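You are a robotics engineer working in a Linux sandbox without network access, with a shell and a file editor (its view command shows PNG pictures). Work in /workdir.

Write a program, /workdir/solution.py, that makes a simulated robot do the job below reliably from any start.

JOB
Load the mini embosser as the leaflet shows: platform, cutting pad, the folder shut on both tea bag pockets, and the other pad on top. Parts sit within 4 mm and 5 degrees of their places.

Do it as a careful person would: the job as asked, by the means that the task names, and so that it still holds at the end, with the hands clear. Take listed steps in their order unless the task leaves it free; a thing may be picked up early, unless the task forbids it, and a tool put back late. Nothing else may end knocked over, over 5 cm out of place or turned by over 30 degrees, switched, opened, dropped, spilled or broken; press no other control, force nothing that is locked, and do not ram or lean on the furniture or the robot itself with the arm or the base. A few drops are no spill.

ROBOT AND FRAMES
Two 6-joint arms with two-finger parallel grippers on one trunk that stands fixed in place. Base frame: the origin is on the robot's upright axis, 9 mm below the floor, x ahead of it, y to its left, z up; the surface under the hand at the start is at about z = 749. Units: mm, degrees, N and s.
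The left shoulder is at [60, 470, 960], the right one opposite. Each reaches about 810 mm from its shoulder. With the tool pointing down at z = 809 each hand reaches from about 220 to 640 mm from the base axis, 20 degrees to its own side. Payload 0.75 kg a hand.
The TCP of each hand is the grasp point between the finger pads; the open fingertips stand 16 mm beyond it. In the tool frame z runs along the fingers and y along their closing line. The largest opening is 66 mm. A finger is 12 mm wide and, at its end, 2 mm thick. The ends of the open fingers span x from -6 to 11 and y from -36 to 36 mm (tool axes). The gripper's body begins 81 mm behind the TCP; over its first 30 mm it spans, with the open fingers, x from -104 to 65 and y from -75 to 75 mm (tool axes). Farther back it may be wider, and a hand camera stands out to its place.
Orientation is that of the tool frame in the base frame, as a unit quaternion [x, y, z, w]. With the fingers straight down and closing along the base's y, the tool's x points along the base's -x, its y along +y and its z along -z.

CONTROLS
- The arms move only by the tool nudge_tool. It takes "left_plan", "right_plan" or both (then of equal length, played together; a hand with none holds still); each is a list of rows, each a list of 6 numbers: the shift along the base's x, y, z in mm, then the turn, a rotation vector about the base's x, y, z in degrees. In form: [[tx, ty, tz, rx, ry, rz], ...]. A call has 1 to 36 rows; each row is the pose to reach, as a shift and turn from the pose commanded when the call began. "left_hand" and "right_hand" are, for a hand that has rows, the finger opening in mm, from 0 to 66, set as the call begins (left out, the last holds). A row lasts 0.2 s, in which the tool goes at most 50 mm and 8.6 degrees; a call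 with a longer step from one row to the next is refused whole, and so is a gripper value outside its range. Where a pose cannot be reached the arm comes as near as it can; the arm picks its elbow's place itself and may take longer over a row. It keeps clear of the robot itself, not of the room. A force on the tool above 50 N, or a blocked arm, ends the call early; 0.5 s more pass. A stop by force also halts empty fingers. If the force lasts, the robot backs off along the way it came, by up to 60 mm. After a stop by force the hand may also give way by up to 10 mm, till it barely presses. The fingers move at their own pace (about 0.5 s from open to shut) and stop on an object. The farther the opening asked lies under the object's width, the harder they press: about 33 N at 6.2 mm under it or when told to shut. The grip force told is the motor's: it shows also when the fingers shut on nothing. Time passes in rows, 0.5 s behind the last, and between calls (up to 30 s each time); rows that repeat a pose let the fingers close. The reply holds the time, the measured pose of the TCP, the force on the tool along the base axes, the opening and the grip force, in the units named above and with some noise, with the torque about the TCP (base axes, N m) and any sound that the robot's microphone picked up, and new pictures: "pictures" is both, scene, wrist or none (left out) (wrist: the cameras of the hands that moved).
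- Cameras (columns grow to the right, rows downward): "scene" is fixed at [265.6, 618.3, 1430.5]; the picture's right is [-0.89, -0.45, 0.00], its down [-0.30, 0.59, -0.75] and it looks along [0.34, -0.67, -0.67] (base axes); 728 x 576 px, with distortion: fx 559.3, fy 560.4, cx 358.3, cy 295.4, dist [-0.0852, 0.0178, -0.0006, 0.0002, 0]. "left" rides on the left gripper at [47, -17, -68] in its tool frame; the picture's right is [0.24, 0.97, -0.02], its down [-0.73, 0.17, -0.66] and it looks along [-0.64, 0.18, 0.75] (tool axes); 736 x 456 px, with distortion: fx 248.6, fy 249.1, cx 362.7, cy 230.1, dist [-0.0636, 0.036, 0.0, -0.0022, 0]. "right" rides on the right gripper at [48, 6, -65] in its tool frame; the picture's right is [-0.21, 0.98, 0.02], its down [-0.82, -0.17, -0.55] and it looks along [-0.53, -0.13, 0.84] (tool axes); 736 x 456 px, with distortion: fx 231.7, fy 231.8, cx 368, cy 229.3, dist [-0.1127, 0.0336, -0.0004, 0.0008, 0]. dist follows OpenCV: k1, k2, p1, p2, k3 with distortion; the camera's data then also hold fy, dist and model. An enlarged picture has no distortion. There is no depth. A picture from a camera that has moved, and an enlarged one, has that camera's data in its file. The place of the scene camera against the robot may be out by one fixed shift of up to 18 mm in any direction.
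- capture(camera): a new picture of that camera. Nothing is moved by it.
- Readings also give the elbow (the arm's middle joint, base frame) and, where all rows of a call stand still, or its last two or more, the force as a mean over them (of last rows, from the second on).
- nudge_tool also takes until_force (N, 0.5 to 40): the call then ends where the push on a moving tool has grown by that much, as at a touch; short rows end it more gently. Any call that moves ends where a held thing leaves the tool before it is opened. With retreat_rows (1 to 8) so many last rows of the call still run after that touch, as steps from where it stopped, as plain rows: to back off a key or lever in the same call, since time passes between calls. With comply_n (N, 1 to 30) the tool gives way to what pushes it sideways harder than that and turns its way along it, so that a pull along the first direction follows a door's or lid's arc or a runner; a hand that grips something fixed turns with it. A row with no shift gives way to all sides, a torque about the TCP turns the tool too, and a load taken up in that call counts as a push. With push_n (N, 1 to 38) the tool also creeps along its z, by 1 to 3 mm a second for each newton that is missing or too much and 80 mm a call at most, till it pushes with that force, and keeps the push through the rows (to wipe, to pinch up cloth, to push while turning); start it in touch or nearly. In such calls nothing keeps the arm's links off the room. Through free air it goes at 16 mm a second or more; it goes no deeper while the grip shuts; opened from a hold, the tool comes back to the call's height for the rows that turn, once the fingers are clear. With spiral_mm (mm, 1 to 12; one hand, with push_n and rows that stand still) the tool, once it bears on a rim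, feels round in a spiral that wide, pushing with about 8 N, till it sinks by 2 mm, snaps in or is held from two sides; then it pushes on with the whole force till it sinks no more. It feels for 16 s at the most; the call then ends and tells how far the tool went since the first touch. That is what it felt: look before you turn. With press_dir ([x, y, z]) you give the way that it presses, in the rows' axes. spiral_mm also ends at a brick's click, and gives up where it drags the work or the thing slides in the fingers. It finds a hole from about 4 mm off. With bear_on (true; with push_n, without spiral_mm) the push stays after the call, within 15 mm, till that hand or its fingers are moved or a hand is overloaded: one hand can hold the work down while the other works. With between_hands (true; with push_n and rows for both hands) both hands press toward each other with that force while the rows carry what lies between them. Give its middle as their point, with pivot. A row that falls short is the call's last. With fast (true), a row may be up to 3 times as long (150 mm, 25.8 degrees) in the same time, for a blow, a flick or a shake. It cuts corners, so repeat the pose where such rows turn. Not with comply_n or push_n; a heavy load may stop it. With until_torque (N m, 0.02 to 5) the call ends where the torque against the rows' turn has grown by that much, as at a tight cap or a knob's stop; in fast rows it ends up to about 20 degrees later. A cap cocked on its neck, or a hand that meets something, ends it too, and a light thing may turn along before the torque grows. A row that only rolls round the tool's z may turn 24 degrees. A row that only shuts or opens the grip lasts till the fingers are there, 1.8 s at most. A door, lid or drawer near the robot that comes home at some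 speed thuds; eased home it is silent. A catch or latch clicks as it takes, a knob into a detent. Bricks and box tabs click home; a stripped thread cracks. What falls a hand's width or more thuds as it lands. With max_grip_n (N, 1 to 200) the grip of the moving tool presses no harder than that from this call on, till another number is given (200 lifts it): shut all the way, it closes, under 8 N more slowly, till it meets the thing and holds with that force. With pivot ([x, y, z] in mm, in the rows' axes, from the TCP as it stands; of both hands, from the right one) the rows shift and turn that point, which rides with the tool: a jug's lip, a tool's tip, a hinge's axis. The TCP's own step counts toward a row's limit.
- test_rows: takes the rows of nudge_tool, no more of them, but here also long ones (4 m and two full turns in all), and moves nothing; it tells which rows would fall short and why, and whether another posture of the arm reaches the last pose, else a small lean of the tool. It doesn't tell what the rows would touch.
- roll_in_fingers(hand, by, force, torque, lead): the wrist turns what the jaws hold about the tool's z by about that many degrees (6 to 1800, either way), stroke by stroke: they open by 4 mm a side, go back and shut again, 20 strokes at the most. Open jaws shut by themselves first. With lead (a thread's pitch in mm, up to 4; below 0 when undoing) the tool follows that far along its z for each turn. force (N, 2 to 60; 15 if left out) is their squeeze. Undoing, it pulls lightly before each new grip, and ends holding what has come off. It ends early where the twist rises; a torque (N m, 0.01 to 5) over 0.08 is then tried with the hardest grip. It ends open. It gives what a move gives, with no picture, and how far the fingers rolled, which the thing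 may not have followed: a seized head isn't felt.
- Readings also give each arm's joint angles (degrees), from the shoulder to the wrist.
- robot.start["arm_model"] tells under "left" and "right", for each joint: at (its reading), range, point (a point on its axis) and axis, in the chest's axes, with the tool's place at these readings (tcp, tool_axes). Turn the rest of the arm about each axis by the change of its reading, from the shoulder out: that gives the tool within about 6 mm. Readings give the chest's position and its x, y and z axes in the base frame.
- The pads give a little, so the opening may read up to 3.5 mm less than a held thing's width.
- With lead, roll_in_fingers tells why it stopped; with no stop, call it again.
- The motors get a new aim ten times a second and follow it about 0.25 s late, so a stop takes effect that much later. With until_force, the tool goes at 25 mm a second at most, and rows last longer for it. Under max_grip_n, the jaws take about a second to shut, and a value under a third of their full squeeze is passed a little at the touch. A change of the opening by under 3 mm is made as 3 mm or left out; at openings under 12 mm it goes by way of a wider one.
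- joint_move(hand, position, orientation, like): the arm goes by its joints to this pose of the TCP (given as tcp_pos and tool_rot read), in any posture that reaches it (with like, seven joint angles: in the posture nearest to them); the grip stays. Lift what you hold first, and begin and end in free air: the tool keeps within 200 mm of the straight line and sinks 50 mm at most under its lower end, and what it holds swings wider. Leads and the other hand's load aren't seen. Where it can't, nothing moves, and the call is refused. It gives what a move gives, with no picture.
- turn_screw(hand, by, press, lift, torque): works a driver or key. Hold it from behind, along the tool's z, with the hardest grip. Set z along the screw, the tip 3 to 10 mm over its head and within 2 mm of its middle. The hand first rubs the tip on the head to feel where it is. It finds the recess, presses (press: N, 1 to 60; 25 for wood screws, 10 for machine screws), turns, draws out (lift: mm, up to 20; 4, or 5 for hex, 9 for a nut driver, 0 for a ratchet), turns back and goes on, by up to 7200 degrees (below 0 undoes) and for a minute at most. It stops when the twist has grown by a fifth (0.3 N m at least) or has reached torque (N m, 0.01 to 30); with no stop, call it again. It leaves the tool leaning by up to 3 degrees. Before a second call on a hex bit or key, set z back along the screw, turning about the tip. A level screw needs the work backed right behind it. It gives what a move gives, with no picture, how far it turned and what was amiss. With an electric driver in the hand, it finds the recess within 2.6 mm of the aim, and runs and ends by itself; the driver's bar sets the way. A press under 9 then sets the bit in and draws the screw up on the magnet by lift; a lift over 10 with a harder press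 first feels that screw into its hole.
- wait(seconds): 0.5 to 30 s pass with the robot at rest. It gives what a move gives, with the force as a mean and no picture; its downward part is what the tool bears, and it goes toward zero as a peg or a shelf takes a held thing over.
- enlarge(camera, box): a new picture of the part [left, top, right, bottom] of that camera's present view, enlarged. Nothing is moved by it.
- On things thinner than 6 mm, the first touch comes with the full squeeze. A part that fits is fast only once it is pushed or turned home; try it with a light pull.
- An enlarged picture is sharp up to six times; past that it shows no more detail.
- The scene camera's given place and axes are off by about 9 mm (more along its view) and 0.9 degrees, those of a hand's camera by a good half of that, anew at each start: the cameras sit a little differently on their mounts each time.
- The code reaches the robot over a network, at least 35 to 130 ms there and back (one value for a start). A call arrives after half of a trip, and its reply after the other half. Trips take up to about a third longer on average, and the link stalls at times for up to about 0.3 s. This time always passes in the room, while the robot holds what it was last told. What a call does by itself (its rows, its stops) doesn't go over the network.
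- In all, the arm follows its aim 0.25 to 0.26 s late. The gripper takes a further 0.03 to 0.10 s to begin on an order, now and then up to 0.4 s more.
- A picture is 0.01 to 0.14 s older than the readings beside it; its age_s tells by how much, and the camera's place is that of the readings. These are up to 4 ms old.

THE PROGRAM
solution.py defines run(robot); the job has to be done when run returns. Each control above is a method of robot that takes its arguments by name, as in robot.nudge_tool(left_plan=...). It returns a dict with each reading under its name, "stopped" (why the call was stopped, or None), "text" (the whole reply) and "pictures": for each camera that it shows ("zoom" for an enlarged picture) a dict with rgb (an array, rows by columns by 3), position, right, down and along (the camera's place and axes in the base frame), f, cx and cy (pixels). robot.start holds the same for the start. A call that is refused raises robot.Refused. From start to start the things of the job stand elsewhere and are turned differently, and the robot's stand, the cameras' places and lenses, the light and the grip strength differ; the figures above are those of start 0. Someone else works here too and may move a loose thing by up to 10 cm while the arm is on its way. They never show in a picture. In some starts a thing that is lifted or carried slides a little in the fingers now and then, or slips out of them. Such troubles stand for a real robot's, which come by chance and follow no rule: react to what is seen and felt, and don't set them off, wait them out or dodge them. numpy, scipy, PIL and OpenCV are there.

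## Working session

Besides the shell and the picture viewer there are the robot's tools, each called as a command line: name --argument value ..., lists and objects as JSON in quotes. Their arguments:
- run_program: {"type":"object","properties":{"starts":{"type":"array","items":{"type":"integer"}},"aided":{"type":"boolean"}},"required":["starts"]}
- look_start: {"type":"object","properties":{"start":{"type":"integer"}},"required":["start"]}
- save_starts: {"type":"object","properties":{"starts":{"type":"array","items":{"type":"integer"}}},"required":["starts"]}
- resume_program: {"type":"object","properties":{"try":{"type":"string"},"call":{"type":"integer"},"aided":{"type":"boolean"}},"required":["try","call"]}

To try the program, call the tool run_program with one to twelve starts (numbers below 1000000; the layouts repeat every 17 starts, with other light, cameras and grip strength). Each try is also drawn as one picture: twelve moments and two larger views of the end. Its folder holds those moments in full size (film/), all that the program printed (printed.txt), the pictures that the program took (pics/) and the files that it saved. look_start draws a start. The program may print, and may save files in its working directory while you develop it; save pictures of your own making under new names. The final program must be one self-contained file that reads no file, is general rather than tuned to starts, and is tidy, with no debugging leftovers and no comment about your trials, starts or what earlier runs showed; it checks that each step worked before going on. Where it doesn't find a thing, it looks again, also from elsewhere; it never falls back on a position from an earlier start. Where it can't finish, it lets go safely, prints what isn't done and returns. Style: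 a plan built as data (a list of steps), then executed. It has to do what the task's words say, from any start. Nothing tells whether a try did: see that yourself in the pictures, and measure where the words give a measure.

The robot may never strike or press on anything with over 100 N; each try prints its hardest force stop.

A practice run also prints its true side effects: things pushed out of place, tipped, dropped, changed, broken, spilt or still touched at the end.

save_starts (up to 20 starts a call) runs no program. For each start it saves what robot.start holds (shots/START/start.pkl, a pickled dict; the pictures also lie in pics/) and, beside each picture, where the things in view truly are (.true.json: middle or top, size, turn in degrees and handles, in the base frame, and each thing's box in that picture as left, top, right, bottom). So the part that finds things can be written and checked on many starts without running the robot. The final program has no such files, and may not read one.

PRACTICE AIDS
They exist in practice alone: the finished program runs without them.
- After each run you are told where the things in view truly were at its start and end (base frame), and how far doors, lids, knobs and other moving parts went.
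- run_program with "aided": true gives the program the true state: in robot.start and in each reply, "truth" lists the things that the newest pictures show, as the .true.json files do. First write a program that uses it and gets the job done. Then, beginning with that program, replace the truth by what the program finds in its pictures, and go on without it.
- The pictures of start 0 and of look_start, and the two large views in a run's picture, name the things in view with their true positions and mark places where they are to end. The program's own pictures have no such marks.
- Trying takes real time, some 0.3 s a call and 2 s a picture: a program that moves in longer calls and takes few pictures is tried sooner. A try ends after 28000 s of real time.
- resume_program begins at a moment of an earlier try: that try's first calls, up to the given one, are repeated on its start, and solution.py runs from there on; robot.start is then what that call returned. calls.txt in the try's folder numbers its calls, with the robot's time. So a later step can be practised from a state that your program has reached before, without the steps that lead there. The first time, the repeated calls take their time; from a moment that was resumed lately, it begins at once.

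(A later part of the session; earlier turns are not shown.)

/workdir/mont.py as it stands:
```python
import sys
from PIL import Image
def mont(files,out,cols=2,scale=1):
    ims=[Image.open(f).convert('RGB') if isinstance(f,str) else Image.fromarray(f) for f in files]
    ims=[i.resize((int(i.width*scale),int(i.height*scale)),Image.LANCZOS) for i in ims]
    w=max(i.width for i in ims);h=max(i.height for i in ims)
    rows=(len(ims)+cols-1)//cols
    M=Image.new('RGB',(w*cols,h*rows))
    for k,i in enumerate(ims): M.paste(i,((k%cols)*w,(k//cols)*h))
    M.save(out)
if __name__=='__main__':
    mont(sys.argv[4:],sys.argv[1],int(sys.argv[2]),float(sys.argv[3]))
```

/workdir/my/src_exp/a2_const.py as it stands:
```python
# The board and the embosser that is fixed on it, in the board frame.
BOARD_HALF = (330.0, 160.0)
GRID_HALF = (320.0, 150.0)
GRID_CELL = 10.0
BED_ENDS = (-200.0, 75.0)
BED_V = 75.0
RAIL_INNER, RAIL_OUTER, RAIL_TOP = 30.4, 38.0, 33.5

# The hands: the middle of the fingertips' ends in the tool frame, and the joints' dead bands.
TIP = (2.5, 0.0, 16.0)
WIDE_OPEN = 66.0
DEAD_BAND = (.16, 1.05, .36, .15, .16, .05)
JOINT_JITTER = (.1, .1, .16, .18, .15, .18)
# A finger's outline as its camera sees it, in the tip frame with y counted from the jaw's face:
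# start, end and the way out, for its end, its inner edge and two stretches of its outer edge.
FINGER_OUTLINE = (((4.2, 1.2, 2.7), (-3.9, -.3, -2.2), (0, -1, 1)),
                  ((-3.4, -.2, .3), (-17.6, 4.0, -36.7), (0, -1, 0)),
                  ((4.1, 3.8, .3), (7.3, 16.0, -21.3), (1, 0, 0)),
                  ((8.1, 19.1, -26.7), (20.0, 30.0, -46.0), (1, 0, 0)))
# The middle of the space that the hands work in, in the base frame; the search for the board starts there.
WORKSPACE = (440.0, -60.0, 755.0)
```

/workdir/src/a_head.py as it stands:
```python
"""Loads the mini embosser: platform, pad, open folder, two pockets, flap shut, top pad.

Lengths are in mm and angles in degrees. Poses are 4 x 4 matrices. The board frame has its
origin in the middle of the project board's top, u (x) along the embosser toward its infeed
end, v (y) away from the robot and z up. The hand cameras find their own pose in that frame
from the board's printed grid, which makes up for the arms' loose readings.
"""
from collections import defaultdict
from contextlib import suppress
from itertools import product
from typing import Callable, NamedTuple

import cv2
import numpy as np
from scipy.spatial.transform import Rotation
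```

```bash
cd /workdir && cat src/a2_const.py src/h_parts.py
```

```text
# The board and the plan of the embosser on it, in the board frame.
BOARD_HALF = (330.0, 160.0)
GRID_HALF = (320.0, 150.0)
GRID_CELL = 10.0
BED_ENDS = (-200.0, 75.0)
BED_V = 75.0
STACK_U = 15.0
RAIL_INNER, RAIL_OUTER, RAIL_TOP = 30.4, 38.0, 33.5
COVER_LIP = (-62.7, BED_V, 62.0)
# The embosser's bed, housing and crank as boxes, each by its lowest and its highest corner.
EMBOSSER = (((-200, 37, 0), (75, 113, 33.5)), ((-115, 25, 0), (-55, 125, 98)), ((-130, -25, 50), (-72, 25, 80)))
LEAFLET = ((-330, 215, 0), (290, 400, 260))
STAND = ((-300, -600, 0), (173, 600, 840))      # the robot's own, in the base frame

# The hands: the middle of the fingertips' ends in the tool frame, and the joints' dead bands.
TIP = (2.5, 0.0, 16.0)
HEEL = (-5.6, 0.0, .15)     # in the tip frame: the fingers' lowest corner while the hand leans
WIDE_OPEN = 66.0
DEAD_BAND = (.16, 1.05, .36, .15, .16, .05)
JOINT_JITTER = (.1, .1, .16, .18, .15, .18)
# What stands out farthest from the hand, in the tip frame: a bracket, the camera, the jaws' rail.
HAND = [(x, side * y, z) for side in (-1, 1)
        for x, y, z in ((-104, 25, -116), (-60, 25, -97), (65, 35, -70), *product((-25, 25), (75,), (-97, -113)))]
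# How a finger widens from its end, with y counted from the jaw's face.
FINGER_BACK = ((0, 4, 0), (-8, 16, -21), (7, 16, -21), (-15, 30, -46), (20, 30, -46))
# A finger's outline as its camera sees it, in the tip frame with y counted from the jaw's face:
# start, end and the way out, for its end, its inner edge and two stretches of its outer edge.
FINGER_OUTLINE = (((4.2, 1.2, 2.7), (-3.9, -.3, -2.2), (0, -1, 1)),
                  ((-3.4, -.2, .3), (-17.6, 4.0, -36.7), (0, -1, 0)),
                  ((4.1, 3.8, .3), (7.3, 16.0, -21.3), (1, 0, 0)),
                  ((8.1, 19.1, -26.7), (20.0, 30.0, -46.0), (1, 0, 0)))
# The middle of the space that the hands work in, in the base frame; the search for the board starts there.
WORKSPACE = (440.0, -60.0, 755.0)

# ---------------------------------------------------------------- finding the parts

class Kind(NamedTuple):
    """A flat part. Its pose is that of the middle of its top, with x along its length."""
    name: str
    length: float
    width: float
    thickness: float
    corner: float       # how much of each edge is lost to its corners
    shade: tuple        # the range of its brightness, as the log of a multiple of the board's
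    opacity: float = 1.0
    sense: int = 0      # 1 if it is always brighter than what lies round it
    green: bool = False
    bends: bool = False


PLATFORM = Kind("platform", 146, 58, 13.5, 3, (.15, 3))
PAD = Kind("cutting pad", 146, 58, 3, 7, (0, .5), .45, bends=True)
FOLDER = Kind("folder", 132, 57.4, 2, 2, (.45, 3), .9, sense=1)
FLAP = Kind("flap", 132, 56, 2, 2, (0, 3), .4)
POCKET = Kind("pocket", 58, 44, 1, 2, (-1, 3), green=True, bends=True)
HINGE = (0.0, 27.8, 1.0)


def flap_pose(folder, angle):
    """The flap's inner face when it stands open by that angle."""
    return folder @ pose(HINGE, rot((180 - angle, 0, 0))) @ pose((0, 28.5, -1))


def outline(kind, frame, eye, bow=0.0):
    """Probes round a part as seen from the eye: its far, near, right and left edge."""
    eye, probes = carry(inv(frame), eye), []
    half = np.array([kind.length, kind.width, 0]) / 2
    for out in np.array([(0, 1, 0), (0, -1, 0), (1, 0, 0), (-1, 0, 0)]):
        along = np.abs(out[[1, 0, 2]]) * half
        edge = stroke(out * half - along, out * half + along, out, 3.5, kind.corner)
        if (eye - out * half) @ out > 0:
            edge[::1 if kind.thickness < 5 else 2, :, 2] -= kind.thickness
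        edge[..., 2] -= kind.bends * bow * np.abs(edge[..., 0] / half[0]) ** 1.6
        probes.append(edge)
    return [carry(frame, edge) for edge in probes]


def fit_part(views, kind, frame, doubt, reaches=(7, 4, 3), edges=3, bow=0.0, faint=0):
    """A part's pose fitted to at least so many of its edges, and how well they bear it out, from 0 to 1.

    The doubt is that of its shift and turn in its own axes, and of its bow. So many faint edges do not count.
    """
    def probes(step, view):
        return np.vstack(outline(kind, frame @ moved(np.eye(4), step[:6]), view.frame[:3, 3], bow + step[6]))

    step, _, met, seen = fit_edges(views, probes, np.zeros(7), np.maximum(doubt, .01), reaches, kind.sense)
    ends = np.cumsum([len(edge) for edge in outline(kind, frame, frame[:3, 3])])[:-1]
    shares = sorted(hits.sum() / tries.sum() for hits, tries in zip(np.split(met, ends), np.split(seen, ends))
                    if tries.sum() > 5)[faint:]
    return frame @ moved(np.eye(4), step[:6]), (shares[0] + np.mean(shares)) / 2 if len(shares) >= edges else 0.0


class Chart:
    """Several views laid together on a level plane: edge directions, and colours against the board's."""

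    CELL = 2.0

    def __init__(self, views, middle, half):
        self.corner = np.array([middle[0] - half[0], middle[1] - half[1], middle[2]])
        total = count = 0
        for view in views:
            fine, valid = view.from_above(pose(middle), *half, self.CELL / 2)
            plain = cv2.morphologyEx(np.log(fine + 12), cv2.MORPH_OPEN, np.ones((4, 4), np.uint8), anchor=(1, 1))
            plain = cv2.GaussianBlur(np.roll(plain, (1, 1), (0, 1)), (0, 0), 1.3)[::2, ::2]
            valid = cv2.erode(valid.astype(np.uint8), np.ones((9, 9), np.uint8))[::2, ::2, None]
            down, right = np.gradient(plain, axis=(0, 1))
            twice = ((right + 1j * down) ** 2).mean(2)
            twice /= np.abs(twice) + .022 ** 2
            total = total + np.dstack([twice.real, twice.imag, plain - view.ground()]) * valid
            count = count + valid.astype(np.float32)
        mean = (total / np.maximum(count, 1)).astype(np.float32)
        self.edges, self.colour, self.valid = mean[..., :2], mean[..., 2:], count[..., 0] > 0

    def matches(self, kind):
        """Where the colour is the part's."""
        shade = self.colour.mean(2)
        green = self.colour[..., 1] - self.colour[..., 0] > .25
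        return (shade > kind.shade[0]) & (shade < kind.shade[1]) & (green == kind.green)

    def candidates(self, kind, count):
        """The likeliest level poses of a part."""
        size = int(np.hypot(kind.length, kind.width) / 2 / self.CELL) + 2
        grid = lattice(size * self.CELL, size * self.CELL, self.CELL)[..., :2]
        colour = np.where(self.valid, self.matches(kind), .5).astype(np.float32)
        yaws, scores = np.arange(-90, 90, 3), []
        for yaw in yaws:
            x, y = np.moveaxis(np.abs(grid @ rot((0, 0, yaw))[:2, :2]) - (kind.length / 2, kind.width / 2), 2, 0)
            facing = self.edges @ rot((0, 0, 2 * yaw))[:2, 0].astype(np.float32)
            terms = [(np.where(self.valid, np.maximum(sign * facing, 0) ** 2, .2).astype(np.float32),
                      np.exp(-.5 * (across / 1.3) ** 2) * (along < -kind.corner))
                     for sign, across, along in ((1, x, y), (-1, y, x))] + [(colour, (x < -2) & (y < -2))]
            scores.append(np.prod([cv2.filter2D(image, -1, (mask / mask.sum()).astype(np.float32))
                                   for image, mask in terms], 0))
        best, turn = np.max(scores, 0) * self.valid, np.argmax(scores, 0)
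        for _ in range(count):
            row, col = np.unravel_index(best.argmax(), best.shape)
            yield flat(*(self.corner + np.array([col, row, 0]) * self.CELL), yaws[turn[row, col]])
            cv2.circle(best, (int(col), int(row)), int(.3 * kind.width / self.CELL), 0, -1)


def surface(views, frame, half_x, half_y):
    """A patch's brightness against the board's, its greenness, and how much print it bears."""
    found = []
    for view in views:
        colours, valid = view.from_above(frame, half_x, half_y, .8)
        if valid.mean() > .6:
            colours = np.log(colours + 12) - view.ground()
            grey = cv2.blur(colours.mean(2), (2, 2))
            ink = cv2.morphologyEx(grey, cv2.MORPH_BLACKHAT, np.ones((1, 9), np.uint8))
            found.append((np.median(grey[valid]), np.median((colours[..., 1] - colours[..., 0])[valid]),
                          np.percentile(ink[valid], 70)))
    return np.median(found, 0) if found else np.full(3, np.nan)


def end_contrast(views, kind, frame):
    """By how much a part is brighter or greener than what lies beyond the less distinct of its ends."""
    steps = []
    for way in (frame, frame @ flat(0, 0, 0, 180)):
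        inner, outer = (surface(views, way @ pose((kind.length / 2 + side, 0, 0)), 3, kind.width / 2 - 8) for side in (-5, 5))
        steps.append((inner - outer)[:2].max())
    return np.nan_to_num(steps, nan=1.0).min()


def flap_contrast(views, folder, angle):
    """How plainly the flap's free edges show where they would be at that angle, from 0 to 1."""
    steps = [0.0]
    for view in views:
        far, _, right, left = outline(FLAP, flap_pose(folder, angle), view.frame[:3, 3])
        slopes, _, _, seen = edge_profiles(view, np.vstack([far, right, left]), 3)
        steps += list(np.minimum(norm(slopes.sum(1) / 4)[seen] / .25, 1))
    return float(np.mean(steps))


def identify(views, kind, frame):
    """The pose turned the right way round if what lies there looks like that part, or None.

    The platform's title and the folder's flap are on the +y side, a pocket's notch is at its +x end.
    """
    shade, green, _ = surface(views, frame, kind.length / 2 - 4, kind.width / 2 - 4)
    if not kind.shade[0] < shade < kind.shade[1] or (green > .25) != kind.green:
        return None
    ways = sorted((frame, frame @ flat(0, 0, 0, 180)), key=lambda way: abs(yaw_of(way)))
    if kind is POCKET:
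        signs = [-surface(views, way @ pose((22, 0, 0)), 4, 14)[1] for way in ways]
        return ways[np.argmax(signs)] if np.ptp(signs) > .15 else None
    titles = [surface(views, way @ pose((0, 15.5, 0)), 54, 4)[2] for way in ways]
    if (np.ptp(titles) > .07) != (kind is PLATFORM):
        return None
    if kind is FOLDER:
        flaps = [flap_contrast(views, way, 180) for way in ways]
        return ways[np.argmax(flaps)] if np.ptp(flaps) > .15 else None
    return ways[np.argmax(titles)] if kind is PLATFORM else ways[0]


def confirm(views, kind, guess):
    """The pose of a part that lies about there, level or tipped, with its edges' score; or None."""
    edges = 3 if len(views) > 1 else 4
    frame, score = fit_part(views, kind, guess, (4, 4, 5, 0, 0, 4, 1), (9, 5, 3), edges)
    if score < .75:
        for tip in ((0, 0, 0), (22, 0, 0), (-22, 0, 0), (0, 14, 0), (0, -14, 0)):
            other, better = fit_part(views, kind, guess @ pose((0, 0, norm(tip) / 2), rot(tip)),
                                     (8, 8, 8, 8, 8, 5, 1), (14, 9, 5, 3), edges)
            if better > score + .12:
                frame, score = other, better - .1
    score *= min(end_contrast(views, kind, frame) / .15, 1)
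    frame = identify(views, kind, frame) if score > .6 and frame[2, 3] > kind.thickness - 5 else None
    return None if frame is None else (frame, score)


def search(views, kind, middle, half, count=3):
    """The poses of all parts of a kind that show in a region, the surest first."""
    found = filter(None, (confirm(views, kind, guess) for guess in Chart(views, middle, half).candidates(kind, count)))
    frames = []
    for frame, _ in sorted(found, key=lambda pair: -pair[1]):
        if all(norm(frame[:2, 3] - other[:2, 3]) > .6 * kind.width for other in frames):
            frames.append(frame)
    return frames


def beyond(kind, points):
    """How far points of a part's frame lie outside it."""
    return (np.abs(points[..., :2]) - (kind.length / 2, kind.width / 2)).max(-1)


def best_match(image, grid, weights):
    """The shift and turn at which weights(points) gather most from an image over the grid, and how much."""
    best = (np.eye(4), 0.0)
    for yaw in np.arange(-15, 15.1, .75):
        score = cv2.filter2D(image.astype(np.float32), -1, weights(grid @ rot((0, 0, yaw))).astype(np.float32),
                             borderType=cv2.BORDER_CONSTANT)
        if score.max() > best[1]:
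            best = (flat(*grid.reshape(-1, 3)[score.argmax()], yaw), float(score.max()))
    return best


def new_layer(before, after, kind, place):
    """The pose of a pale layer that was laid near its place between two views from one spot, or None."""
    half, cell = (kind.length / 2 + 30, kind.width / 2 + 24), .5
    (old, was_seen), (new, is_seen) = (view.from_above(place, *half, cell, ()) for view in (before, after))
    old, new = (cv2.GaussianBlur(image, (0, 0), 1.2) for image in (old, new))
    valid = cv2.erode((was_seen & is_seen).astype(np.uint8), np.ones((7, 7), np.uint8)).astype(bool)
    grid = lattice(*half, cell)
    core = valid & (beyond(kind, grid) < -8)
    if core.sum() < 1000:
        return None
    old *= np.median(((new + 12) / (old + 12))[valid & (beyond(kind, grid) > 8)], 0)
    veiled = old * (1 - kind.opacity)
    veiled += np.median((new - veiled)[core], 0)
    bare, covered = (norm(np.log((new + 12) / np.maximum(model + 12, 1))) / np.sqrt(3) for model in (old, veiled))

    def weights(points):
        mask = np.clip(.5 - beyond(kind, points) / cell, 0, 1)
        return mask / mask.sum()

    step, score = best_match((bare - covered) / (bare + covered + .04) * valid, grid, weights)
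    return place @ step if score > .12 else None


def change(before, after, plane, half_x, half_y):
    """How much the colours differ over a good part of a patch between two views from one spot."""
    (old, was_seen), (new, is_seen) = (view.from_above(plane, half_x, half_y, .8) for view in (before, after))
    step = np.abs(np.log((new + 12) / (old + 12)) - after.ground() + before.ground()).mean(2) * (was_seen & is_seen)
    return float(np.percentile(cv2.morphologyEx(step, cv2.MORPH_OPEN, np.ones((3, 3), np.uint8)), 80))


def greenness(view, plane, half, cell):
    colours, valid = view.from_above(plane, *half, cell, ())
    return cv2.GaussianBlur(np.log((colours[..., 1] + 12) / (colours[..., 0] + 12)), (0, 0), 1.2), valid


def against_rim(outside, cell, inner, rim):
    """Weights that set a shape against its rim, from how far each point lies outside it and which points count."""
    inner, rim = np.clip(.5 - outside / cell, 0, 1) * inner, np.clip(.5 + outside / cell, 0, 1) * rim
    return inner / inner.sum() - rim / rim.sum()


def see_bed(view, guess):
    """How the embosser stands against its plan, from the lip of its green cover and from its rails; or None.

    The guess stays unless the view plainly shows otherwise. The lip's far end does not count: the flap may veil it.
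    """
    half, cell, lip, end = (45, 85), .5, pose(COVER_LIP), BED_ENDS[1]
    green, valid = greenness(view, guess @ lip, half, cell)

    def weights(points):
        front, side = points[..., 0], -points[..., 1] - RAIL_OUTER
        along, corner = (abs(front) < 4) & (abs(side + 30) < 30), (abs(side) < 8) & (abs(front + 3) < 2.5)
        return (2 * against_rim(front, cell, along, along) + against_rim(side, cell, corner, corner)) / 3

    step, score = best_match((green - np.median(green)).clip(0, .25) * valid, lattice(*half, cell), weights)
    if score < .14:
        return None
    rails = [stroke((-35, BED_V + side * RAIL_OUTER, RAIL_TOP), (end, BED_V + side * RAIL_OUTER, RAIL_TOP), (0, side, 0))
             for side in (-1, 1)]

    def bed(shift):
        return guess @ lip @ flat(step[0, 3], shift[0], 0, shift[1]) @ inv(lip)

    starts = [(0, 0)] * bool(abs(step[1, 3]) < 4) + [(step[1, 3], yaw_of(step) + turn) for turn in (0, -2, 2)]
    for start in starts:
        shift, _, met, _ = fit_edges([view], lambda shift, _: carry(bed(shift), np.vstack(rails)), start, (2, 1.5),
                                     (6, 4, 3), 1, .15)
        miss = between(*(frame @ pose((STACK_U, BED_V, 0)) for frame in (guess, bed(shift))))[[0, 1, 5]] * (.6, 1, 1)
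        if met[:len(rails[0])].mean() > .7:
            return bed(shift) if norm(miss) > 1.7 else guess
    return guess @ lip @ step @ inv(lip) if norm(step[:2, 3]) > 6 else guess


def veiled_pockets(view, place, pockets):
    """How pockets that lay round a place have since been shifted together, and how green they still show."""
    half, cell = (100, 56), .5
    grid, (green, valid) = lattice(*half, cell), greenness(view, place, half, cell)
    low, high = np.percentile(green[beyond(FOLDER, grid) < 0], (20, 80))

    def weights(points):
        near = [carry(inv(pocket) @ place, points) for pocket in pockets]
        outside = np.min([beyond(POCKET, own) for own in near], 0)
        notched = np.any([(own[..., 0] > 8) & (beyond(POCKET, own) < 0) for own in near], 0)
        return against_rim(outside, cell, ~notched, outside < 4)

    step, score = best_match((green.clip(low, high) - low) * valid, grid, weights)
    return place @ step @ inv(place), score


def pattern(view, frame, half_x, half_y):
    """The fine pattern on a patch, at two points to the millimetre."""
    colours, valid = view.from_above(frame, half_x, half_y, .5, ())
    colours = np.log(colours + 12)
    return (cv2.GaussianBlur(colours, (0, 0), 2) - cv2.GaussianBlur(colours, (0, 0), 8)) * valid[..., None]


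def slid_by(kind, before, was, after, guess):
    """How far along its length a printed part lies from a guess, by its pattern in an earlier view; or None."""
    half = kind.width / 2 - 7
    scores = cv2.matchTemplate(pattern(after, guess, 36, half + 3), pattern(before, was, 22, half), cv2.TM_CCORR_NORMED)
    return scores.max(0).argmax() / 2 - 14 if scores.max() > .55 else None
```

```bash
cd /workdir && cat src/i_bench.py src/j_carry.py
```

```text
# ---------------------------------------------------------------- looking round the board

FROM_ABOVE = (0, 12, 24, 36)        # by how much a look may come from the robot's side, the best first


class Bench:
    """Both arms, what is in their way, and where the loose parts were last seen."""

    # Where each hand looks from at first, as (u, v, z, yaw, lean, roll), the postures well apart.
    ROUNDS = {"left": ((-235, -100, 130, 180, 30, 0), (-260, -60, 100, 140, 15, 0), (-235, -100, 110, 90, 10, 0),
                       (-235, -110, 100, 10, 0, 0), (-235, -100, 90, 190, 30, 15), (-235, -115, 70, 180, 35, 0)),
              "right": ((220, -50, 130, 0, 30, 0), (240, 100, 120, 0, 30, 15), (180, 20, 110, 90, 0, 0),
                        (50, 50, 130, -10, 45, 15), (-60, -100, 100, 0, 40, 10), (40, -100, 80, 0, 35, 0),
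                        (220, -60, 70, 0, 42, 0))}

    def __init__(self, robot):
        self.left, self.right = Arm(robot, "left"), Arm(robot, "right")
        self.loose = defaultdict(list)      # for each kind, the poses of those that still lie about
        self.laid = defaultdict(list)       # and of those on the stack
        self.stands = []        # where parts lay raised on sticks, with their kinds
        self.bed = np.eye(4)    # the embosser's frame: the board's, shifted along with the embosser
        self.looks = []         # at the stack, one before each step
        self.flap_up = False
        self.holder = None      # while a part is held: the arm, where it may let go, and its least opening

    def note_laid(self, kind, frame):
        self.laid[kind].append(frame)
        del self.loose[kind][:1]

    def floor_under(self, kind, frame, tip):
        """How low the fingers may go beside a part."""
        fingers = carry(tip, [(0, side * WIDE_OPEN / 2, 0) for side in (-1, -.6, .6, 1)]) * (1, 1, 0)
        if inside(fingers, EMBOSSER[0], 8).any():
            return max(frame[2, 3] - kind.thickness + .3, RAIL_TOP + 1)
        return -.5

    def let_go(self, kind):
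        """After a mishap: puts back what a hand may still hold, opens the hands and draws them back."""
        if self.holder is not None:
            (arm, put_back, least), self.holder = self.holder, None
            self.loose[kind].insert(0, arm.tip)
            if arm.opening > least:
                with suppress(Trouble):
                    arm.swing(shifted(put_back, z=15), arm.tip[2, 3] + 10)
                    arm.move(put_back, step=8)
        for arm in (self.right, self.left):
            with suppress(Trouble):
                arm.jaws(min(arm.opening + 12, WIDE_OPEN))
                arm.draw_back(*((0, 0, 15) - 25 * arm.tip[:3, 2]))
        self.park(self.left)

    def obstacles(self):
        top = max((frame[2, 3] for frames in self.laid.values() for frame in frames), default=0)
        boxes = [*EMBOSSER, LEAFLET, ((-400, -400, -50), (500, 400, 8)),
                 ((STACK_U - 73, BED_V - 29, 0), (STACK_U + 73, BED_V + 29, top))]
        if self.flap_up:
            boxes.append(((STACK_U - 68, BED_V + 25, 0), (STACK_U + 68, BED_V + 34, top + 59)))
        return boxes

    def highest(self, start, end, radius):
        """The top of the highest thing on the board within that radius of a straight way."""
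        way = np.linspace(start[:2, 3], end[:2, 3], 20)
        return max(high[2] for low, high in self.obstacles()
                   if (low, high) != LEAFLET and norm(way - way.clip(low[:2], high[:2])).min() < radius)

    def fits(self, arm, tip):
        """Whether the arm can take a pose with its hand touching nothing. The robot itself goes by its readings."""
        joints = None if any(inside(carry(tip, HAND), box, 5).any() for box in self.obstacles()) else arm.posture(tip)
        return joints is not None and not any(inside(carry(hand, HAND), STAND, margin).any() for hand, margin in (
            (inv(arm.model.base) @ tip, 0), (arm.chain.forward(joints) @ pose(TIP), arm.berth)))

    @staticmethod
    def grazes_embosser(tip, opening):
        back = np.add(FINGER_BACK, (0, opening / 2, 0))
        fingers = carry(tip, np.vstack([back, back * (1, -1, 1)])).clip((-np.inf, -np.inf, 1))
        return any(inside(fingers, box).any() for box in EMBOSSER)

    def follow_board(self, view):
        """Makes up for the loose board having been shifted, as a view of it shows."""
        found = find_camera(view, view.frame, (15, 3))
        shift = np.eye(4) if found is None else levelled(found[0] @ inv(view.frame), 0)
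        if norm(shift[:2, 3]) > 2 or abs(yaw_of(shift)) > .6:
            view.frame = shift @ view.frame
            for arm in (self.left, self.right):
                arm.model.shift_board(shift)

    def travel(self, arm, goal, **options):
        """Takes an empty hand to a pose, high over whatever stands on its way."""
        here = arm.tip
        if norm(between(here, goal)[:2]) < 40 and norm(between(here, goal)[3:]) < 25 and not self.near_embosser(goal):
            return arm.move(goal, **options)
        floor = 125 if self.near_embosser(here) or self.near_embosser(goal) else 65
        if here[2, 3] < floor - 15:
            arm.draw_back(0, -10, floor - 10 - here[2, 3])
        return arm.swing(goal, floor, **options)

    @staticmethod
    def near_embosser(frame):
        return frame[1, 3] > -10 and -260 < frame[0, 3] < 135

    def look_at(self, arm, point, farther=0.0, rolls=FROM_ABOVE):
        """A view of a point between the open fingers, from above or by one of these angles toward the robot."""
        yaw, side = (0, 1) if arm is self.right else (180, -1)
        askew = max(0, side * np.degrees(unit(arm.model.mount[:3, 3])[1]))
        for roll, lean in product(rolls, (42, 30, 15, 0)):
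            axes = tip_pose((0, 0, 0), yaw, lean, side * (roll + askew))[:3, :3]
            upward = unit(axes @ arm.model.mount[:3, 3])
            height = max(55, .48 * arm.focal - 95) + farther
            if self.near_embosser(pose(point)):
                height = max(height, (122 - point[2]) / upward[2])
            goal = pose(point + upward * height, axes)
            if self.fits(arm, goal):
                return self.travel(arm, goal, grip=WIDE_OPEN, look=True)
        raise Trouble(f"the {arm.side} hand cannot look at {np.round(point)}")

    def inspect(self, rolls=FROM_ABOVE, upset=False):
        """A view of the stack in the embosser's frame; it also tells where board and embosser stand now."""
        view = self.look_at(self.right, (STACK_U, BED_V, 50.0), rolls=rolls)
        if upset or not view.located:
            self.follow_board(view)
        if rolls == FROM_ABOVE:
            seen = see_bed(view, self.bed)
            if seen is None:
                seen = see_bed(self.look_at(self.right, np.array(COVER_LIP), 30), self.bed)
            if seen is None:
                raise Trouble("the embosser is not to be seen")
            self.bed = seen
        view.frame = inv(self.bed) @ view.frame
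        return view

    def go_round(self, arm):
        """Views of one hand's side of the board; the first round also calibrates the arm."""
        stops = [tip_pose(stop[:3], *stop[3:]) for stop in self.ROUNDS[arm.side]]
        toward_middle = -np.sign(stops[0][0, 3])
        for along, across in ((60, 60), (120, 40), (40, 0), (-20, 90), (60, 130), (140, 110)):
            first = shifted(stops[0], toward_middle * along, across, 25)
            if not arm.model.sightings and arm.posture(first) is not None:
                arm.swing(first, 150, grip=WIDE_OPEN, look=True)
        if not arm.model.sightings:
            raise Trouble(f"the {arm.side} hand's camera does not find the board")
        views = [arm.swing(stop, 125, grip=WIDE_OPEN, look=True) for stop in stops if arm.posture(stop) is not None]
        arm.model.add_fingers(views)
        return views

    def survey(self):
        """Looks over the whole board and notes where the loose parts lie."""
        self.park(self.right)
        views = self.go_round(self.left)
        self.park(self.left)
        self.loose[FOLDER] = self.lying(views, FOLDER, (-170, -20), (200, 180))
        views = self.go_round(self.right)
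        for kind in (PLATFORM, PAD, POCKET):
            self.loose[kind] = self.lying(views, kind, (110, 0), (280, 200))
        self.stands += [(kind, frame) for kind, frames in self.loose.items() for frame in frames
                        if frame[2, 3] > kind.thickness + 5]

    def park(self, arm):
        if arm.model.sightings:
            self.travel(arm, tip_pose((-340, -70, 180), 160, 10) if arm is self.left else tip_pose((170, -70, 170), 0, 25))

    def lying(self, views, kind, middle, half, levels=()):
        """The parts of a kind that show in a region, but for those already laid."""
        frames = []
        for level in sorted({kind.thickness, max(kind.thickness, 12), *levels}):
            frames += [frame for frame in search(views, kind, (*middle, level), half, 4)
                       if all(norm(between(frame, other)[:2]) > 20 for other in frames + self.laid[kind])]
        return frames

    def find(self, arm, kind):
        """Goes and looks for a loose part, first where one was last seen; gives its pose and the views."""
        for again in (False, True):
            if again:
                self.survey()
            while self.loose[kind]:
                last, views = self.loose[kind][0], []
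                point = np.r_[last[:2, 3], min(last[2, 3], 25)]
                levels = (30, 45) if self.near_embosser(last) else ()
                for aside, farther, half in ((0, 0, 110), (45, 20, 150), (-20, 70, 190)):
                    views.append(self.look_at(arm, point + (aside, 0, 0), farther))
                    frames = self.lying(views, kind, point[:2], (half, half), levels)
                    if frames:
                        self.loose[kind][0] = min(frames, key=lambda frame: norm(frame[:2, 3] - point[:2]))
                        return self.loose[kind][0], views
                self.loose[kind].pop(0)
        raise Trouble(f"no {kind.name} is to be seen")


# ---------------------------------------------------------------- laying a part that is held by its edges

class Grip(NamedTuple):
    """How the right hand takes a part by its long edges and lets it go again."""
    along: float        # from the part's middle toward the wrist
    depth: float        # of the fingers' heels under its top
    leans: tuple
    before: float       # the openings to come with, to hold with and to let go with
    shut: float
    after: float
    force: float        # the least squeeze that shows it held
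    sag: float          # of its ends, when it hangs in the fingers
    drop: float         # how high it is let go at the least
    rolls: tuple        # how far it may be tipped toward the robot then
    throw: float = 0.0      # how far it glides on as it falls flat
    askew: tuple = (0, -4, 4)       # how far the hand may be tipped against it when taking it
    aside: tuple = (0,)     # and how far off its middle, so that the closing jaws push it over


GRIPS = {PLATFORM: Grip(7, 7.5, (42, 30, 15), WIDE_OPEN, 50, WIDE_OPEN, 10, 4, 1, (0, 4, 8, 12), askew=(0, 4, -4, 8, -8)),
         PAD: Grip(4, 9.5, (42, 30), WIDE_OPEN, 57.2, WIDE_OPEN, .8, 10, 5, (0, 4, 8, 12, 16)),
         POCKET: Grip(2, 5.5, (35, 42, 27, 20, 10), 54, 42.2, 47, 0, 0, 7, (30, 34), 1.4, (0, 6, -6), (0, 4, 8))}
CLEARANCE = 2.5     # of the fingers' heels over what lies under a part as it is let go
PRESS = 3.0         # how far under a surface the fingers aim to rest on it
SQUASH = 4.5        # the most that the jaws read under the width of a part that they hold


def grasp(grip, lean):
    """The tip's pose in the part's frame."""
    return tip_pose((grip.along * lean / grip.leans[0], 0, -grip.depth), 0, lean) @ inv(pose(HEEL))


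def tipped(kind, frame, roll):
    """A part's pose tipped up about its near edge."""
    return frame @ pose((0, -kind.width / 2, 0), rot((roll, 0, 0))) @ pose((0, kind.width / 2, 0))


def overlap(kind, frame, other_kind, other, margin):
    points = carry(inv(other) @ frame, lattice(kind.length / 2, kind.width / 2, 2))[..., :2]
    return bool((np.abs(points) < (other_kind.length / 2 + margin, other_kind.width / 2 + margin)).all(-1).any())


def way_to_stack(kind, lying, end):
    """A part's poses from the board: lifted, level beside the embosser, and over its end."""
    grip = GRIPS[kind]
    aside = (165, 0) if lying[0, 3] > 150 and lying[1, 3] > 20 else (25, -105)
    height = grip.drop + grip.sag + 8
    return shifted(lying, z=20 + grip.sag), shifted(levelled(end), *aside, height), shifted(end, 8, z=height)


def choose_way(bench, kind, lying, place):
    """The grasp, the tip's pose for it and where the part is let go.

    If no grasp serves at both ends, that is a free spot on the board where it can be taken anew.
    None if it cannot be taken at all.
    """
    arm, grip = bench.right, GRIPS[kind]

    def fits(tip, rise):
        return bench.fits(arm, tip) and arm.posture(shifted(tip, z=rise)) is not None

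    def is_free(spot):
        others = [(other, frame) for other, frames in bench.loose.items() for frame in frames
                  if other is not kind or norm(between(frame, lying)[:2]) > 30]
        return not any(overlap(kind, spot, other, frame, 10) for other, frame in others + bench.stands if frame is not spot)

    direct = [(lean, tipped(kind, shifted(place, v=-grip.throw), roll)) for roll, lean in product(grip.rolls, grip.leans)]
    spots = [frame for other, frame in bench.stands if other is kind]
    spots += [flat(u, v, kind.thickness) for u, v in ((255, 80), (55, -25), (-120, -55), (135, -70), (255, 120))]
    by_a_spot = [(lean, spot) for spot in spots if is_free(spot) for lean in (0, -12)]
    for askew, aside, (lean, end) in (way for ends in (direct, by_a_spot) for way in product(grip.askew, grip.aside, ends)):
        held = grasp(grip, lean)
        first = lying @ pose(held[:3, 3] + (0, aside, 0), rot((askew, 0, 0)) @ held[:3, :3])
        if bench.grazes_embosser(first, grip.before):
            continue
        if (lean <= 0 or abs(yaw_of(lying)) < 100) and fits(first, 35) and fits(end @ held, grip.drop + 10):
            if lean <= 0 or arm.can_pass(first, *(stop @ held for stop in way_to_stack(kind, lying, end))):
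                return held, first, end
    return None


def seen_again(views, kind, frame):
    """A part's pose bettered by these views, the last of which has to show it still there."""
    loose = 3 * (tilt_of(frame) > 4)
    by_all, agreement = fit_part(views, kind, frame, (1.5, 1.5, 2.5, loose, loose, 1.5, 1), (12, 7, 4, 3))
    for guess in (by_all, frame) if agreement > .6 else (frame,):
        now, score = fit_part(views[-1:], kind, guess, (3, 3, .7, 0, 0, 3, 1), edges=2)
        if score > .5 and guess is by_all and norm(between(guess, now)) < 1.5:
            return by_all
    if score < .5:
        raise Trouble(f"the {kind.name} is no longer where it was")
    del views[:-1]
    return now


def holds(arm, kind):
    return kind.width - SQUASH < arm.opening < kind.width + 2 and abs(arm.squeeze) >= GRIPS[kind].force


def check_grip(arm, kind):
    if not holds(arm, kind):
        raise Trouble(f"the fingers do not hold the {kind.name}")


def take(bench, kind, lying, views, held, first):
    """Grips a part, looking at it again on the way down; gives the grasp as it came out, the last view and the part in it."""
    arm, grip = bench.right, GRIPS[kind]
    aim = inv(lying) @ first
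    opening = min(grip.before + 2 * abs(aim[1, 3]), WIDE_OPEN)
    bench.travel(arm, shifted(first, z=35), grip=opening)
    for height in (grip.depth + 16, grip.depth + 5):
        arm.move(shifted(lying @ aim, z=height), step=10)
        if height < grip.depth + 10:
            arm.settle(shifted(lying @ aim, z=height), (2, 1, 2))
        view = arm.look()
        if views:
            views.append(view)
            lying = seen_again(views, kind, lying)
    goal = lying @ aim
    floor = bench.floor_under(kind, lying, goal)
    goal = shifted(goal, z=max(0, floor - carry(goal, HEEL)[2]))
    arm.move(goal, step=5)
    for overrun in (1.2, 1.2, 3, 3, 3):
        arm.settle(goal, (2, 1, .7), tries=4)
        arm.jaws(grip.shut)
        if holds(arm, kind) and arm.opening > grip.shut - overrun:
            break
        arm.jaws(opening)
    if arm.opening < grip.shut - .7:
        arm.jaws(arm.opening)       # else the jaws would open again by their least step
    check_grip(arm, kind)
    bench.holder = arm, shifted(arm.tip, z=grip.depth + 1), kind.width - SQUASH
    return shifted(held, *between(aim, inv(lying) @ arm.tip)[:3] * (1, 0, 1)), (view, lying)


def in_hand(arm, view, kind, held, seen):
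    """The grasp as the view shows it, after any slide in the fingers."""
    check_grip(arm, kind)
    slid = slid_by(kind, *seen, view, view.tip @ inv(held)) if kind.opacity == 1 else 0.0
    if slid is None and kind is POCKET:
        raise Trouble("the pocket is not in the hand")
    return shifted(held, -(slid or 0.0))


def lay(bench, step, lying=None):
    """Brings a part to its place, from the board or from where it lies amiss on the stack."""
    arm, kind, grip, views = bench.right, step.kind, GRIPS[step.kind], []
    if lying is None:
        lying, views = bench.find(arm, kind)
    for _ in range(3):
        way = choose_way(bench, kind, lying, step.place)
        if way is not None or not views:
            break
        drag_clear(bench, step, lying)
        lying, views = bench.find(arm, kind)
    if way is None and views:
        raise Trouble(f"the {kind.name} lies where it cannot be taken")
    if way is None:
        return slide(bench, step, lying)
    (held, seen), end = take(bench, kind, lying, views, *way[:2]), way[2]
    onto_stack = bench.near_embosser(end)
    lifted, beside, over = way_to_stack(kind, arm.tip @ inv(held), end)
    if not views:
        arm.move(shifted(arm.tip, z=6 + grip.sag), step=6)
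    elif onto_stack:
        for stop in (lifted, beside):
            held = in_hand(arm, arm.move(stop @ held, step=15, look=True), kind, held, seen)
        arm.move(over @ held, step=12)
    else:
        height = bench.highest(lying, end, kind.length / 2 + 20) + kind.thickness + grip.sag + 8
        held = in_hand(arm, arm.move(shifted(arm.tip, z=height - lying[2, 3]), step=15, look=True), kind, held, seen)
        arm.swing(shifted(end @ held, z=height - end[2, 3]))
    goal = shifted(end @ held, z=max(grip.drop, CLEARANCE - carry(held, HEEL)[2] - kind.thickness))
    arm.move(shifted(goal, z=7), step=10)
    arm.settle(shifted(goal, z=7), (2, .8, 2), tries=4)
    slid = between(held, in_hand(arm, arm.look(), kind, held, seen))
    goal = moved(goal, slid * (norm(slid) > 1))
    arm.move(goal, step=5)
    arm.settle(goal, tries=4, spare=1)
    arm.jaws(grip.after)
    bench.holder = None
    arm.draw_back(8, -tilt_of(end) / 2, 25)
    if not onto_stack:
        bench.loose[kind][0] = end
        lay(bench, step)


def slide(bench, step, lying):
    """Slides a flat part to its place with the fingertips resting on it."""
    arm, place = bench.right, step.place
    holds = (tip_pose((0, 0, 0), yaw - yaw_of(place) + yaw_of(inv(lying) @ place) / 2, lean) @ inv(pose(HEEL))
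             for yaw, lean in product((-45, -30, -60, 0, 30, 55), (30, 42)))
    hold = first_of(hold for hold in holds if all(bench.fits(arm, end @ hold) for end in (lying, place)))
    bench.travel(arm, shifted(lying @ hold, 8, -8, 25), grip=12)
    arm.move(shifted(lying @ hold, z=5), step=8)
    arm.settle(shifted(lying @ hold, z=5), (3, 3, 1.2))
    for deeper in (0, 1.5, 3):
        arm.press(shifted(lying @ hold, z=-PRESS - deeper))
        if carry(arm.tip, HEEL)[2] < lying[2, 3] + .6:
            break
    goal = aim = shifted(place @ inv(lying) @ arm.tip, z=-PRESS - deeper)
    for _ in range(3):
        arm.press(aim)
        miss = between(arm.tip, goal)[:2]
        if norm(miss) < 1:
            break
        aim = shifted(aim, *.8 * miss)
    arm.move(shifted(arm.tip, z=6), shifted(arm.tip, 8, -8, 25), step=6)


def drag_clear(bench, step, lying):
    """Slides a part that cannot be taken away from the embosser, or else toward the hand's side of the board."""
    spot = lying[:2, 3]
    away = spot - (np.clip(spot[0], *BED_ENDS), BED_V)
    if norm(away) > 130 or spot[1] > BED_V:
        away = np.subtract((220, 60) if spot[1] > BED_V else (120, -50), spot)
    goal = shifted(levelled(lying, step.kind.thickness if tilt_of(lying) > 6 else None), *35 * unit(away))
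    slide(bench, step._replace(place=goal), levelled(lying))
    bench.loose[step.kind][0] = goal


def square_up(bench, step):
    """Lines the layers up between the jaws: the near finger comes in from the side, then the far one comes down."""
    arm, platform, edge = bench.right, bench.bed @ PLATFORM_PLACE, PLATFORM.width / 2 + .7

    def way(along, least_roll, lean):
        depth = least_roll / 5 - 1.7
        heels = ((16, -1, -edge - 9, 25), (16, -1, -edge - 9, -1.5), (16, -1, -edge, -1.5),
                 (least_roll, 1, WIDE_OPEN - edge, depth), (least_roll, 1, WIDE_OPEN / 2, depth))
        return [platform @ tip_pose((along, v, z), 0, lean, roll) @ inv(shifted(pose(HEEL), v=side * WIDE_OPEN / 2))
                for roll, side, v, z in heels]

    choice = first_of(choice for choice in product((0, 15, 30), (0, 4, 8), (42, 50)) if arm.can_pass(*way(*choice)))
    above, beside, touching, astride, centred = way(*choice)
    bench.travel(arm, above, grip=WIDE_OPEN, look=True)
    arm.move(beside, step=8)
    arm.settle(beside, (3, 1, 1), tries=4)
    arm.move(touching, astride, centred, step=3, turn=2.5)
    arm.settle(centred, (3, .7, 1), tries=3)
    arm.jaws(PLATFORM.width + .2 + choice[1] / 4)       # jaws that are rolled would pinch the stack
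    arm.jaws(WIDE_OPEN)
    arm.draw_back(8, -choice[1] / 2, 30)
```

```bash
cd /workdir && cat devlog.py devrun.py; cat lq.sh; cat dev.py | head -80
```

```text
# ---- development logging (never part of the final program)
import pickle, traceback, time
np.set_printoptions(precision=2, suppress=True, linewidth=200)
DEV = {"views": [], "calls": 0, "log": open("dev.txt", "w"), "replies": []}
def say(*a):
    print(f"[{DEV['calls']}]", *a, file=DEV["log"], flush=True)
class Logged:
    def __init__(self, robot):
        self._r = robot; self.start = robot.start; self.Refused = robot.Refused
    def __getattr__(self, name):
        f = getattr(self._r, name)
        def call(**k):
            DEV["calls"] += 1
            r = f(**k)
            DEV["last"] = r
            DEV["replies"].append((DEV["calls"], name, {a: b for a, b in r.items() if a not in ("pictures",)}))
            t = r.get("text", "")
            if r.get("stopped") or "sound" in t or "hear" in t: say("!!", r.get("stopped"), [l for l in t.splitlines() if "sound" in l or "hear" in l])
            return r
        return call
_picture = Arm.picture
def _logged_picture(self, reply):
    v = _picture(self, reply)
    p = reply["pictures"][self.side]
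    v.call = DEV["calls"]
    DEV["views"].append(dict(call=DEV["calls"], side=self.side, pic={a: b for a, b in p.items() if a != "rgb"}, frame=v.frame, tip=v.tip,
        joints=v.joints, opening=v.opening, located=v.located, clear=np.packbits(v.clear), truth=reply.get("truth"),
        jpg=cv2.imencode(".png", np.asarray(p["rgb"])[..., :3])[1]))
    return v
Arm.picture = _logged_picture
def dev_run(body, robot):
    t = time.process_time()
    try: body(Logged(robot))
    except Exception:
        say(traceback.format_exc()); print(traceback.format_exc()[-400:])
    finally:
        say("cpu", time.process_time() - t)
        pickle.dump(dict(views=DEV["views"], replies=DEV["replies"], start={a: b for a, b in robot.start.items() if a != "pictures"}), open("views.pkl", "wb"))

def checkpoint(name, *arms):
    out = []
    for a in arms:
        d = {k: v for k, v in vars(a).items() if k not in ("robot", "chain", "model")}
        out.append((d, vars(a.chain), {k: v for k, v in vars(a.model).items() if k != "chain"}))
    pickle.dump(out, open(name + ".ckpt", "wb")); say("checkpoint", name)
def restore(robot, path):
    arms = []
    for d, c, m in pickle.load(open(path, "rb")):
        a = Arm.__new__(Arm); vars(a).update(d); a.robot = robot
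        a.chain = Chain.__new__(Chain); vars(a.chain).update(c)
        a.model = Calibration.__new__(Calibration); vars(a.model).update(m); a.model.chain = a.chain
        arms.append(a)
    return arms

# ---- development: log the steps against the truth (never part of the final program)
import builtins
def print(*a, **k):
    if 'file' in k: return builtins.print(*a, **k)
    say('PRINT', *a)
DEV['T'] = {}
def true_now(name, near=None):
    st = DEV['start'].get('truth')
    if not st: return ''
    b = [t for t in st if 'board' in t['name']][0]; B = inv(flat(*b['centre'], b['yaw']))
    for c, n, r in DEV['replies'][::-1]:
        ts = [t for t in r.get('truth') or [] if name in t['name']]
        if ts:
            t = ts[0] if near is None else min(ts, key=lambda t: norm(carry(B, t['centre']) - near[:3, 3]))
            return f"TRUE{carry(B, t['centre']).round()} {wrap(t['yaw'] - b['yaw']) if 'yaw' in t else ''} t{t.get('tilt', '')} {t.get('now', '')}"
def tname(kind): return {'folder': 'embossing folder'}.get(kind.name, kind.name)
def fs(f): return None if f is None else f"{f[:3, 3].round(1)} {yaw_of(f):.1f} t{tilt_of(f):.0f}"
def wrapf(name, after):
    f = globals()[name]
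    def g(*a, **k):
        r = f(*a, **k); after(r, *a); return r
    g.__name__ = name; globals()[name] = g
wrapf('take', lambda r, bench, kind, lying, *a: say('took', kind.name, fs(lying), true_now(tname(kind), lying), 'open', bench.right.opening, bench.right.squeeze, 'held', r[0][:3, 3]))
wrapf('in_hand', lambda r, arm, view, kind, held, seen: say(' hand', (r[:3, 3] - held[:3, 3]).round(1), 'droop 0', fs(view.tip @ inv(r)), true_now(tname(kind), view.tip)))
wrapf('scoop', lambda r, bench, folder, *a: say('scooped', fs(folder), '->', fs(bench.left.tip @ inv(r)), true_now('embossing folder')))
wrapf('check_pinch', lambda r, arm: say(' pinch', arm.side, arm.opening, fs(arm.tip @ inv(pose(HINGE) @ FLAP_PINCH) @ pose((0, 56.3, -1))) if arm.side == 'right' else '', true_now('flap')))
wrapf('measure_pinch', lambda r, bench: say('measured', between(FLAP_PINCH, r).round(1), fs(bench.right.tip @ inv(r) @ pose((0, 28.5, -1))), true_now('flap')))
wrapf('slide', lambda r, *a: say('slid'))
for _n in ('see_part', 'see_layer', 'see_open_folder', 'see_shut_folder', 'see_stack'):
    wrapf(_n, lambda r, bench, step, b, a: say('CHECK', step.kind.name, fs(r), true_now(tname(step.kind), step.place), true_now('flap') if bench.flap_up else '', true_now('embossing folder') if step is PLAN[-1] else ''))
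PLAN = [s._replace(**{k: globals()[getattr(s, k).__name__] for k in ('act', 'check', 'mend')}) for s in PLAN]
def save_bench(name, bench):
    checkpoint(name, bench.left, bench.right)
    pickle.dump({k: v for k, v in dict(loose={a.name: b for a, b in bench.loose.items()}, laid={a.name: b for a, b in bench.laid.items()}, stands=[(a.name, b) for a, b in bench.stands], flap_up=bench.flap_up).items()}, open(name + '.bench', 'wb'))
wrapf('carry_out', lambda r, bench, step: save_bench(f'step{sum(map(len, bench.laid.values()))}', bench))
def load_bench(robot, name):
    bench = Bench.__new__(Bench); K = {k.name: k for k in (PLATFORM, PAD, FOLDER, FLAP, POCKET)}
    bench.left, bench.right = restore(robot, name + '.ckpt'); d = pickle.load(open(name + '.bench', 'rb'))
    bench.loose, bench.laid = (defaultdict(list, {K[a]: b for a, b in d[w].items()}) for w in ('loose', 'laid'))
    bench.stands = [(K[a], b) for a, b in d['stands']]; bench.flap_up = d['flap_up']; bench.holder = None; bench.bed = np.eye(4); bench.looks = []
    return bench
RESUME = None
def resumed(robot):
    bench = load_bench(robot, RESUME)
    for step in PLAN[int(RESUME[-1]):STOP]: carry_out(bench, step)
STOP = 8
_run = run
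def run(robot):
    DEV['start'] = robot.start
    del PLAN[STOP:]
    dev_run(resumed if RESUME else _run, robot)
#!/bin/bash
# very compact log
./lg.sh $1 "${2:-.}" "pinch \|hand \[\|took\|scooped\|measured \[\|heard: thud\|CHECK [a-z]* None" | sed 's/CHECK //; s/ T\[[^]]* 7[6-9]\] t/ f/; s/stopped in row [0-9]* //; s/; the commanded.*//; s/ [45][0-9]\.[0-9]\]/]/; s/ [345][0-9]\]/]/g; s/PRINT [^:]*: /P /' | cut -c1-90 | tr '\n' '|' | sed 's/==/\n==/g'; echo
import glob,pickle,json,time,sys
from mont import mont
for _f in ['src/a_head.py']+[f for f in sorted(glob.glob('src/*.py')) if f!='src/a_head.py']:
    exec(compile(open(_f).read(),_f,'exec'))
np.set_printoptions(precision=2,suppress=True,linewidth=200)
def board_of(truth):
    b=[t for t in truth if 'board' in t['name']][0]
    return flat(*b['centre'],b['yaw'])
def u8(a,g=1): return np.clip(a*g,0,255).astype(np.uint8)
def reading(r,h): return pose(r[h+'_tcp_pos'],Rotation.from_quat(r[h+'_tool_rot']).as_matrix())
def draw(v,probes,im=None,col=(255,0,0),r=8):
    if im is None: im=u8(255*(v.rgb/255)**.7)
    pts=probes[:,0] if np.ndim(probes)==3 else probes
    for p in v.pixels(pts):
        if p[0]>-100: cv2.circle(im,tuple(np.round(p*8).astype(int).tolist()),r,col,-1,cv2.LINE_AA,3)
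    return im
def load_views(run):
    d=pickle.load(open(sorted(glob.glob(f'runs/{run}*/views.pkl'),key=len)[0] if '/' not in run else run,'rb'));out=[]
    for m in d['views']:
        out.append(Lazy(m))
    return out,d
class Lazy:
    def __init__(s,m): s.m=m; s.call=m['call']; s.side=m['side']
    def __call__(s):
        m=s.m;v=View(dict(m['pic'],rgb=cv2.imdecode(m['jpg'],1)))
        for k in('call','side','frame','tip','joints','opening','located','truth'): setattr(v,k,m[k])
        v.clear=np.unpackbits(m['clear'])[:v.rows*v.cols].reshape(v.rows,v.cols).astype(bool)
        return v
def fake_arm(s,side):
    class Rb: pass
    rb=Rb();rb.start=pickle.load(open(f'shots/{s}/start.pkl','rb'));T={}
    for c in('scene','left','right'):
        for t in json.load(open(f'shots/{s}/pics/000_{c}.true.json'))['things']: T[t['name']]=t
    b=T['grey project board'];R=Arm(rb,side);R.model.board=flat(*b['centre'],b['yaw']);R.T=T
    return R
KINDS={'mini platform':'PLATFORM','mini cutting pad':'PAD','mini embossing folder':'FOLDER','small tea bag pocket':'POCKET'}
def truths(truth,d):
    b=[t for t in d['start']['truth'] if 'board' in t['name']][0];B=inv(flat(*b['centre'],b['yaw']));out=[]
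    for t in truth or []:
        if t['name'] in KINDS:
            k=globals()[KINDS[t['name']]];c=carry(B,t['centre'])
            out.append((k,flat(c[0],c[1],c[2]+k.thickness/2,wrap(t['yaw']-b['yaw']))@pose((0,.7*(k is FOLDER),0)),t['tilt']))
    return out
def rect(v,P,hu,hv,cell=.4):
    im,ok=v.from_above(P,hu,hv,cell);return u8(im*(.4+.6*ok[...,None]))[::-1].copy()
def arms_of(run,step):
    exec(open('devlog.py').read().split('def restore')[1].join(['def restore','']),globals())
    return restore(None,sorted(glob.glob(f'runs/{run}*/step{step}.ckpt'),key=len)[0])
```

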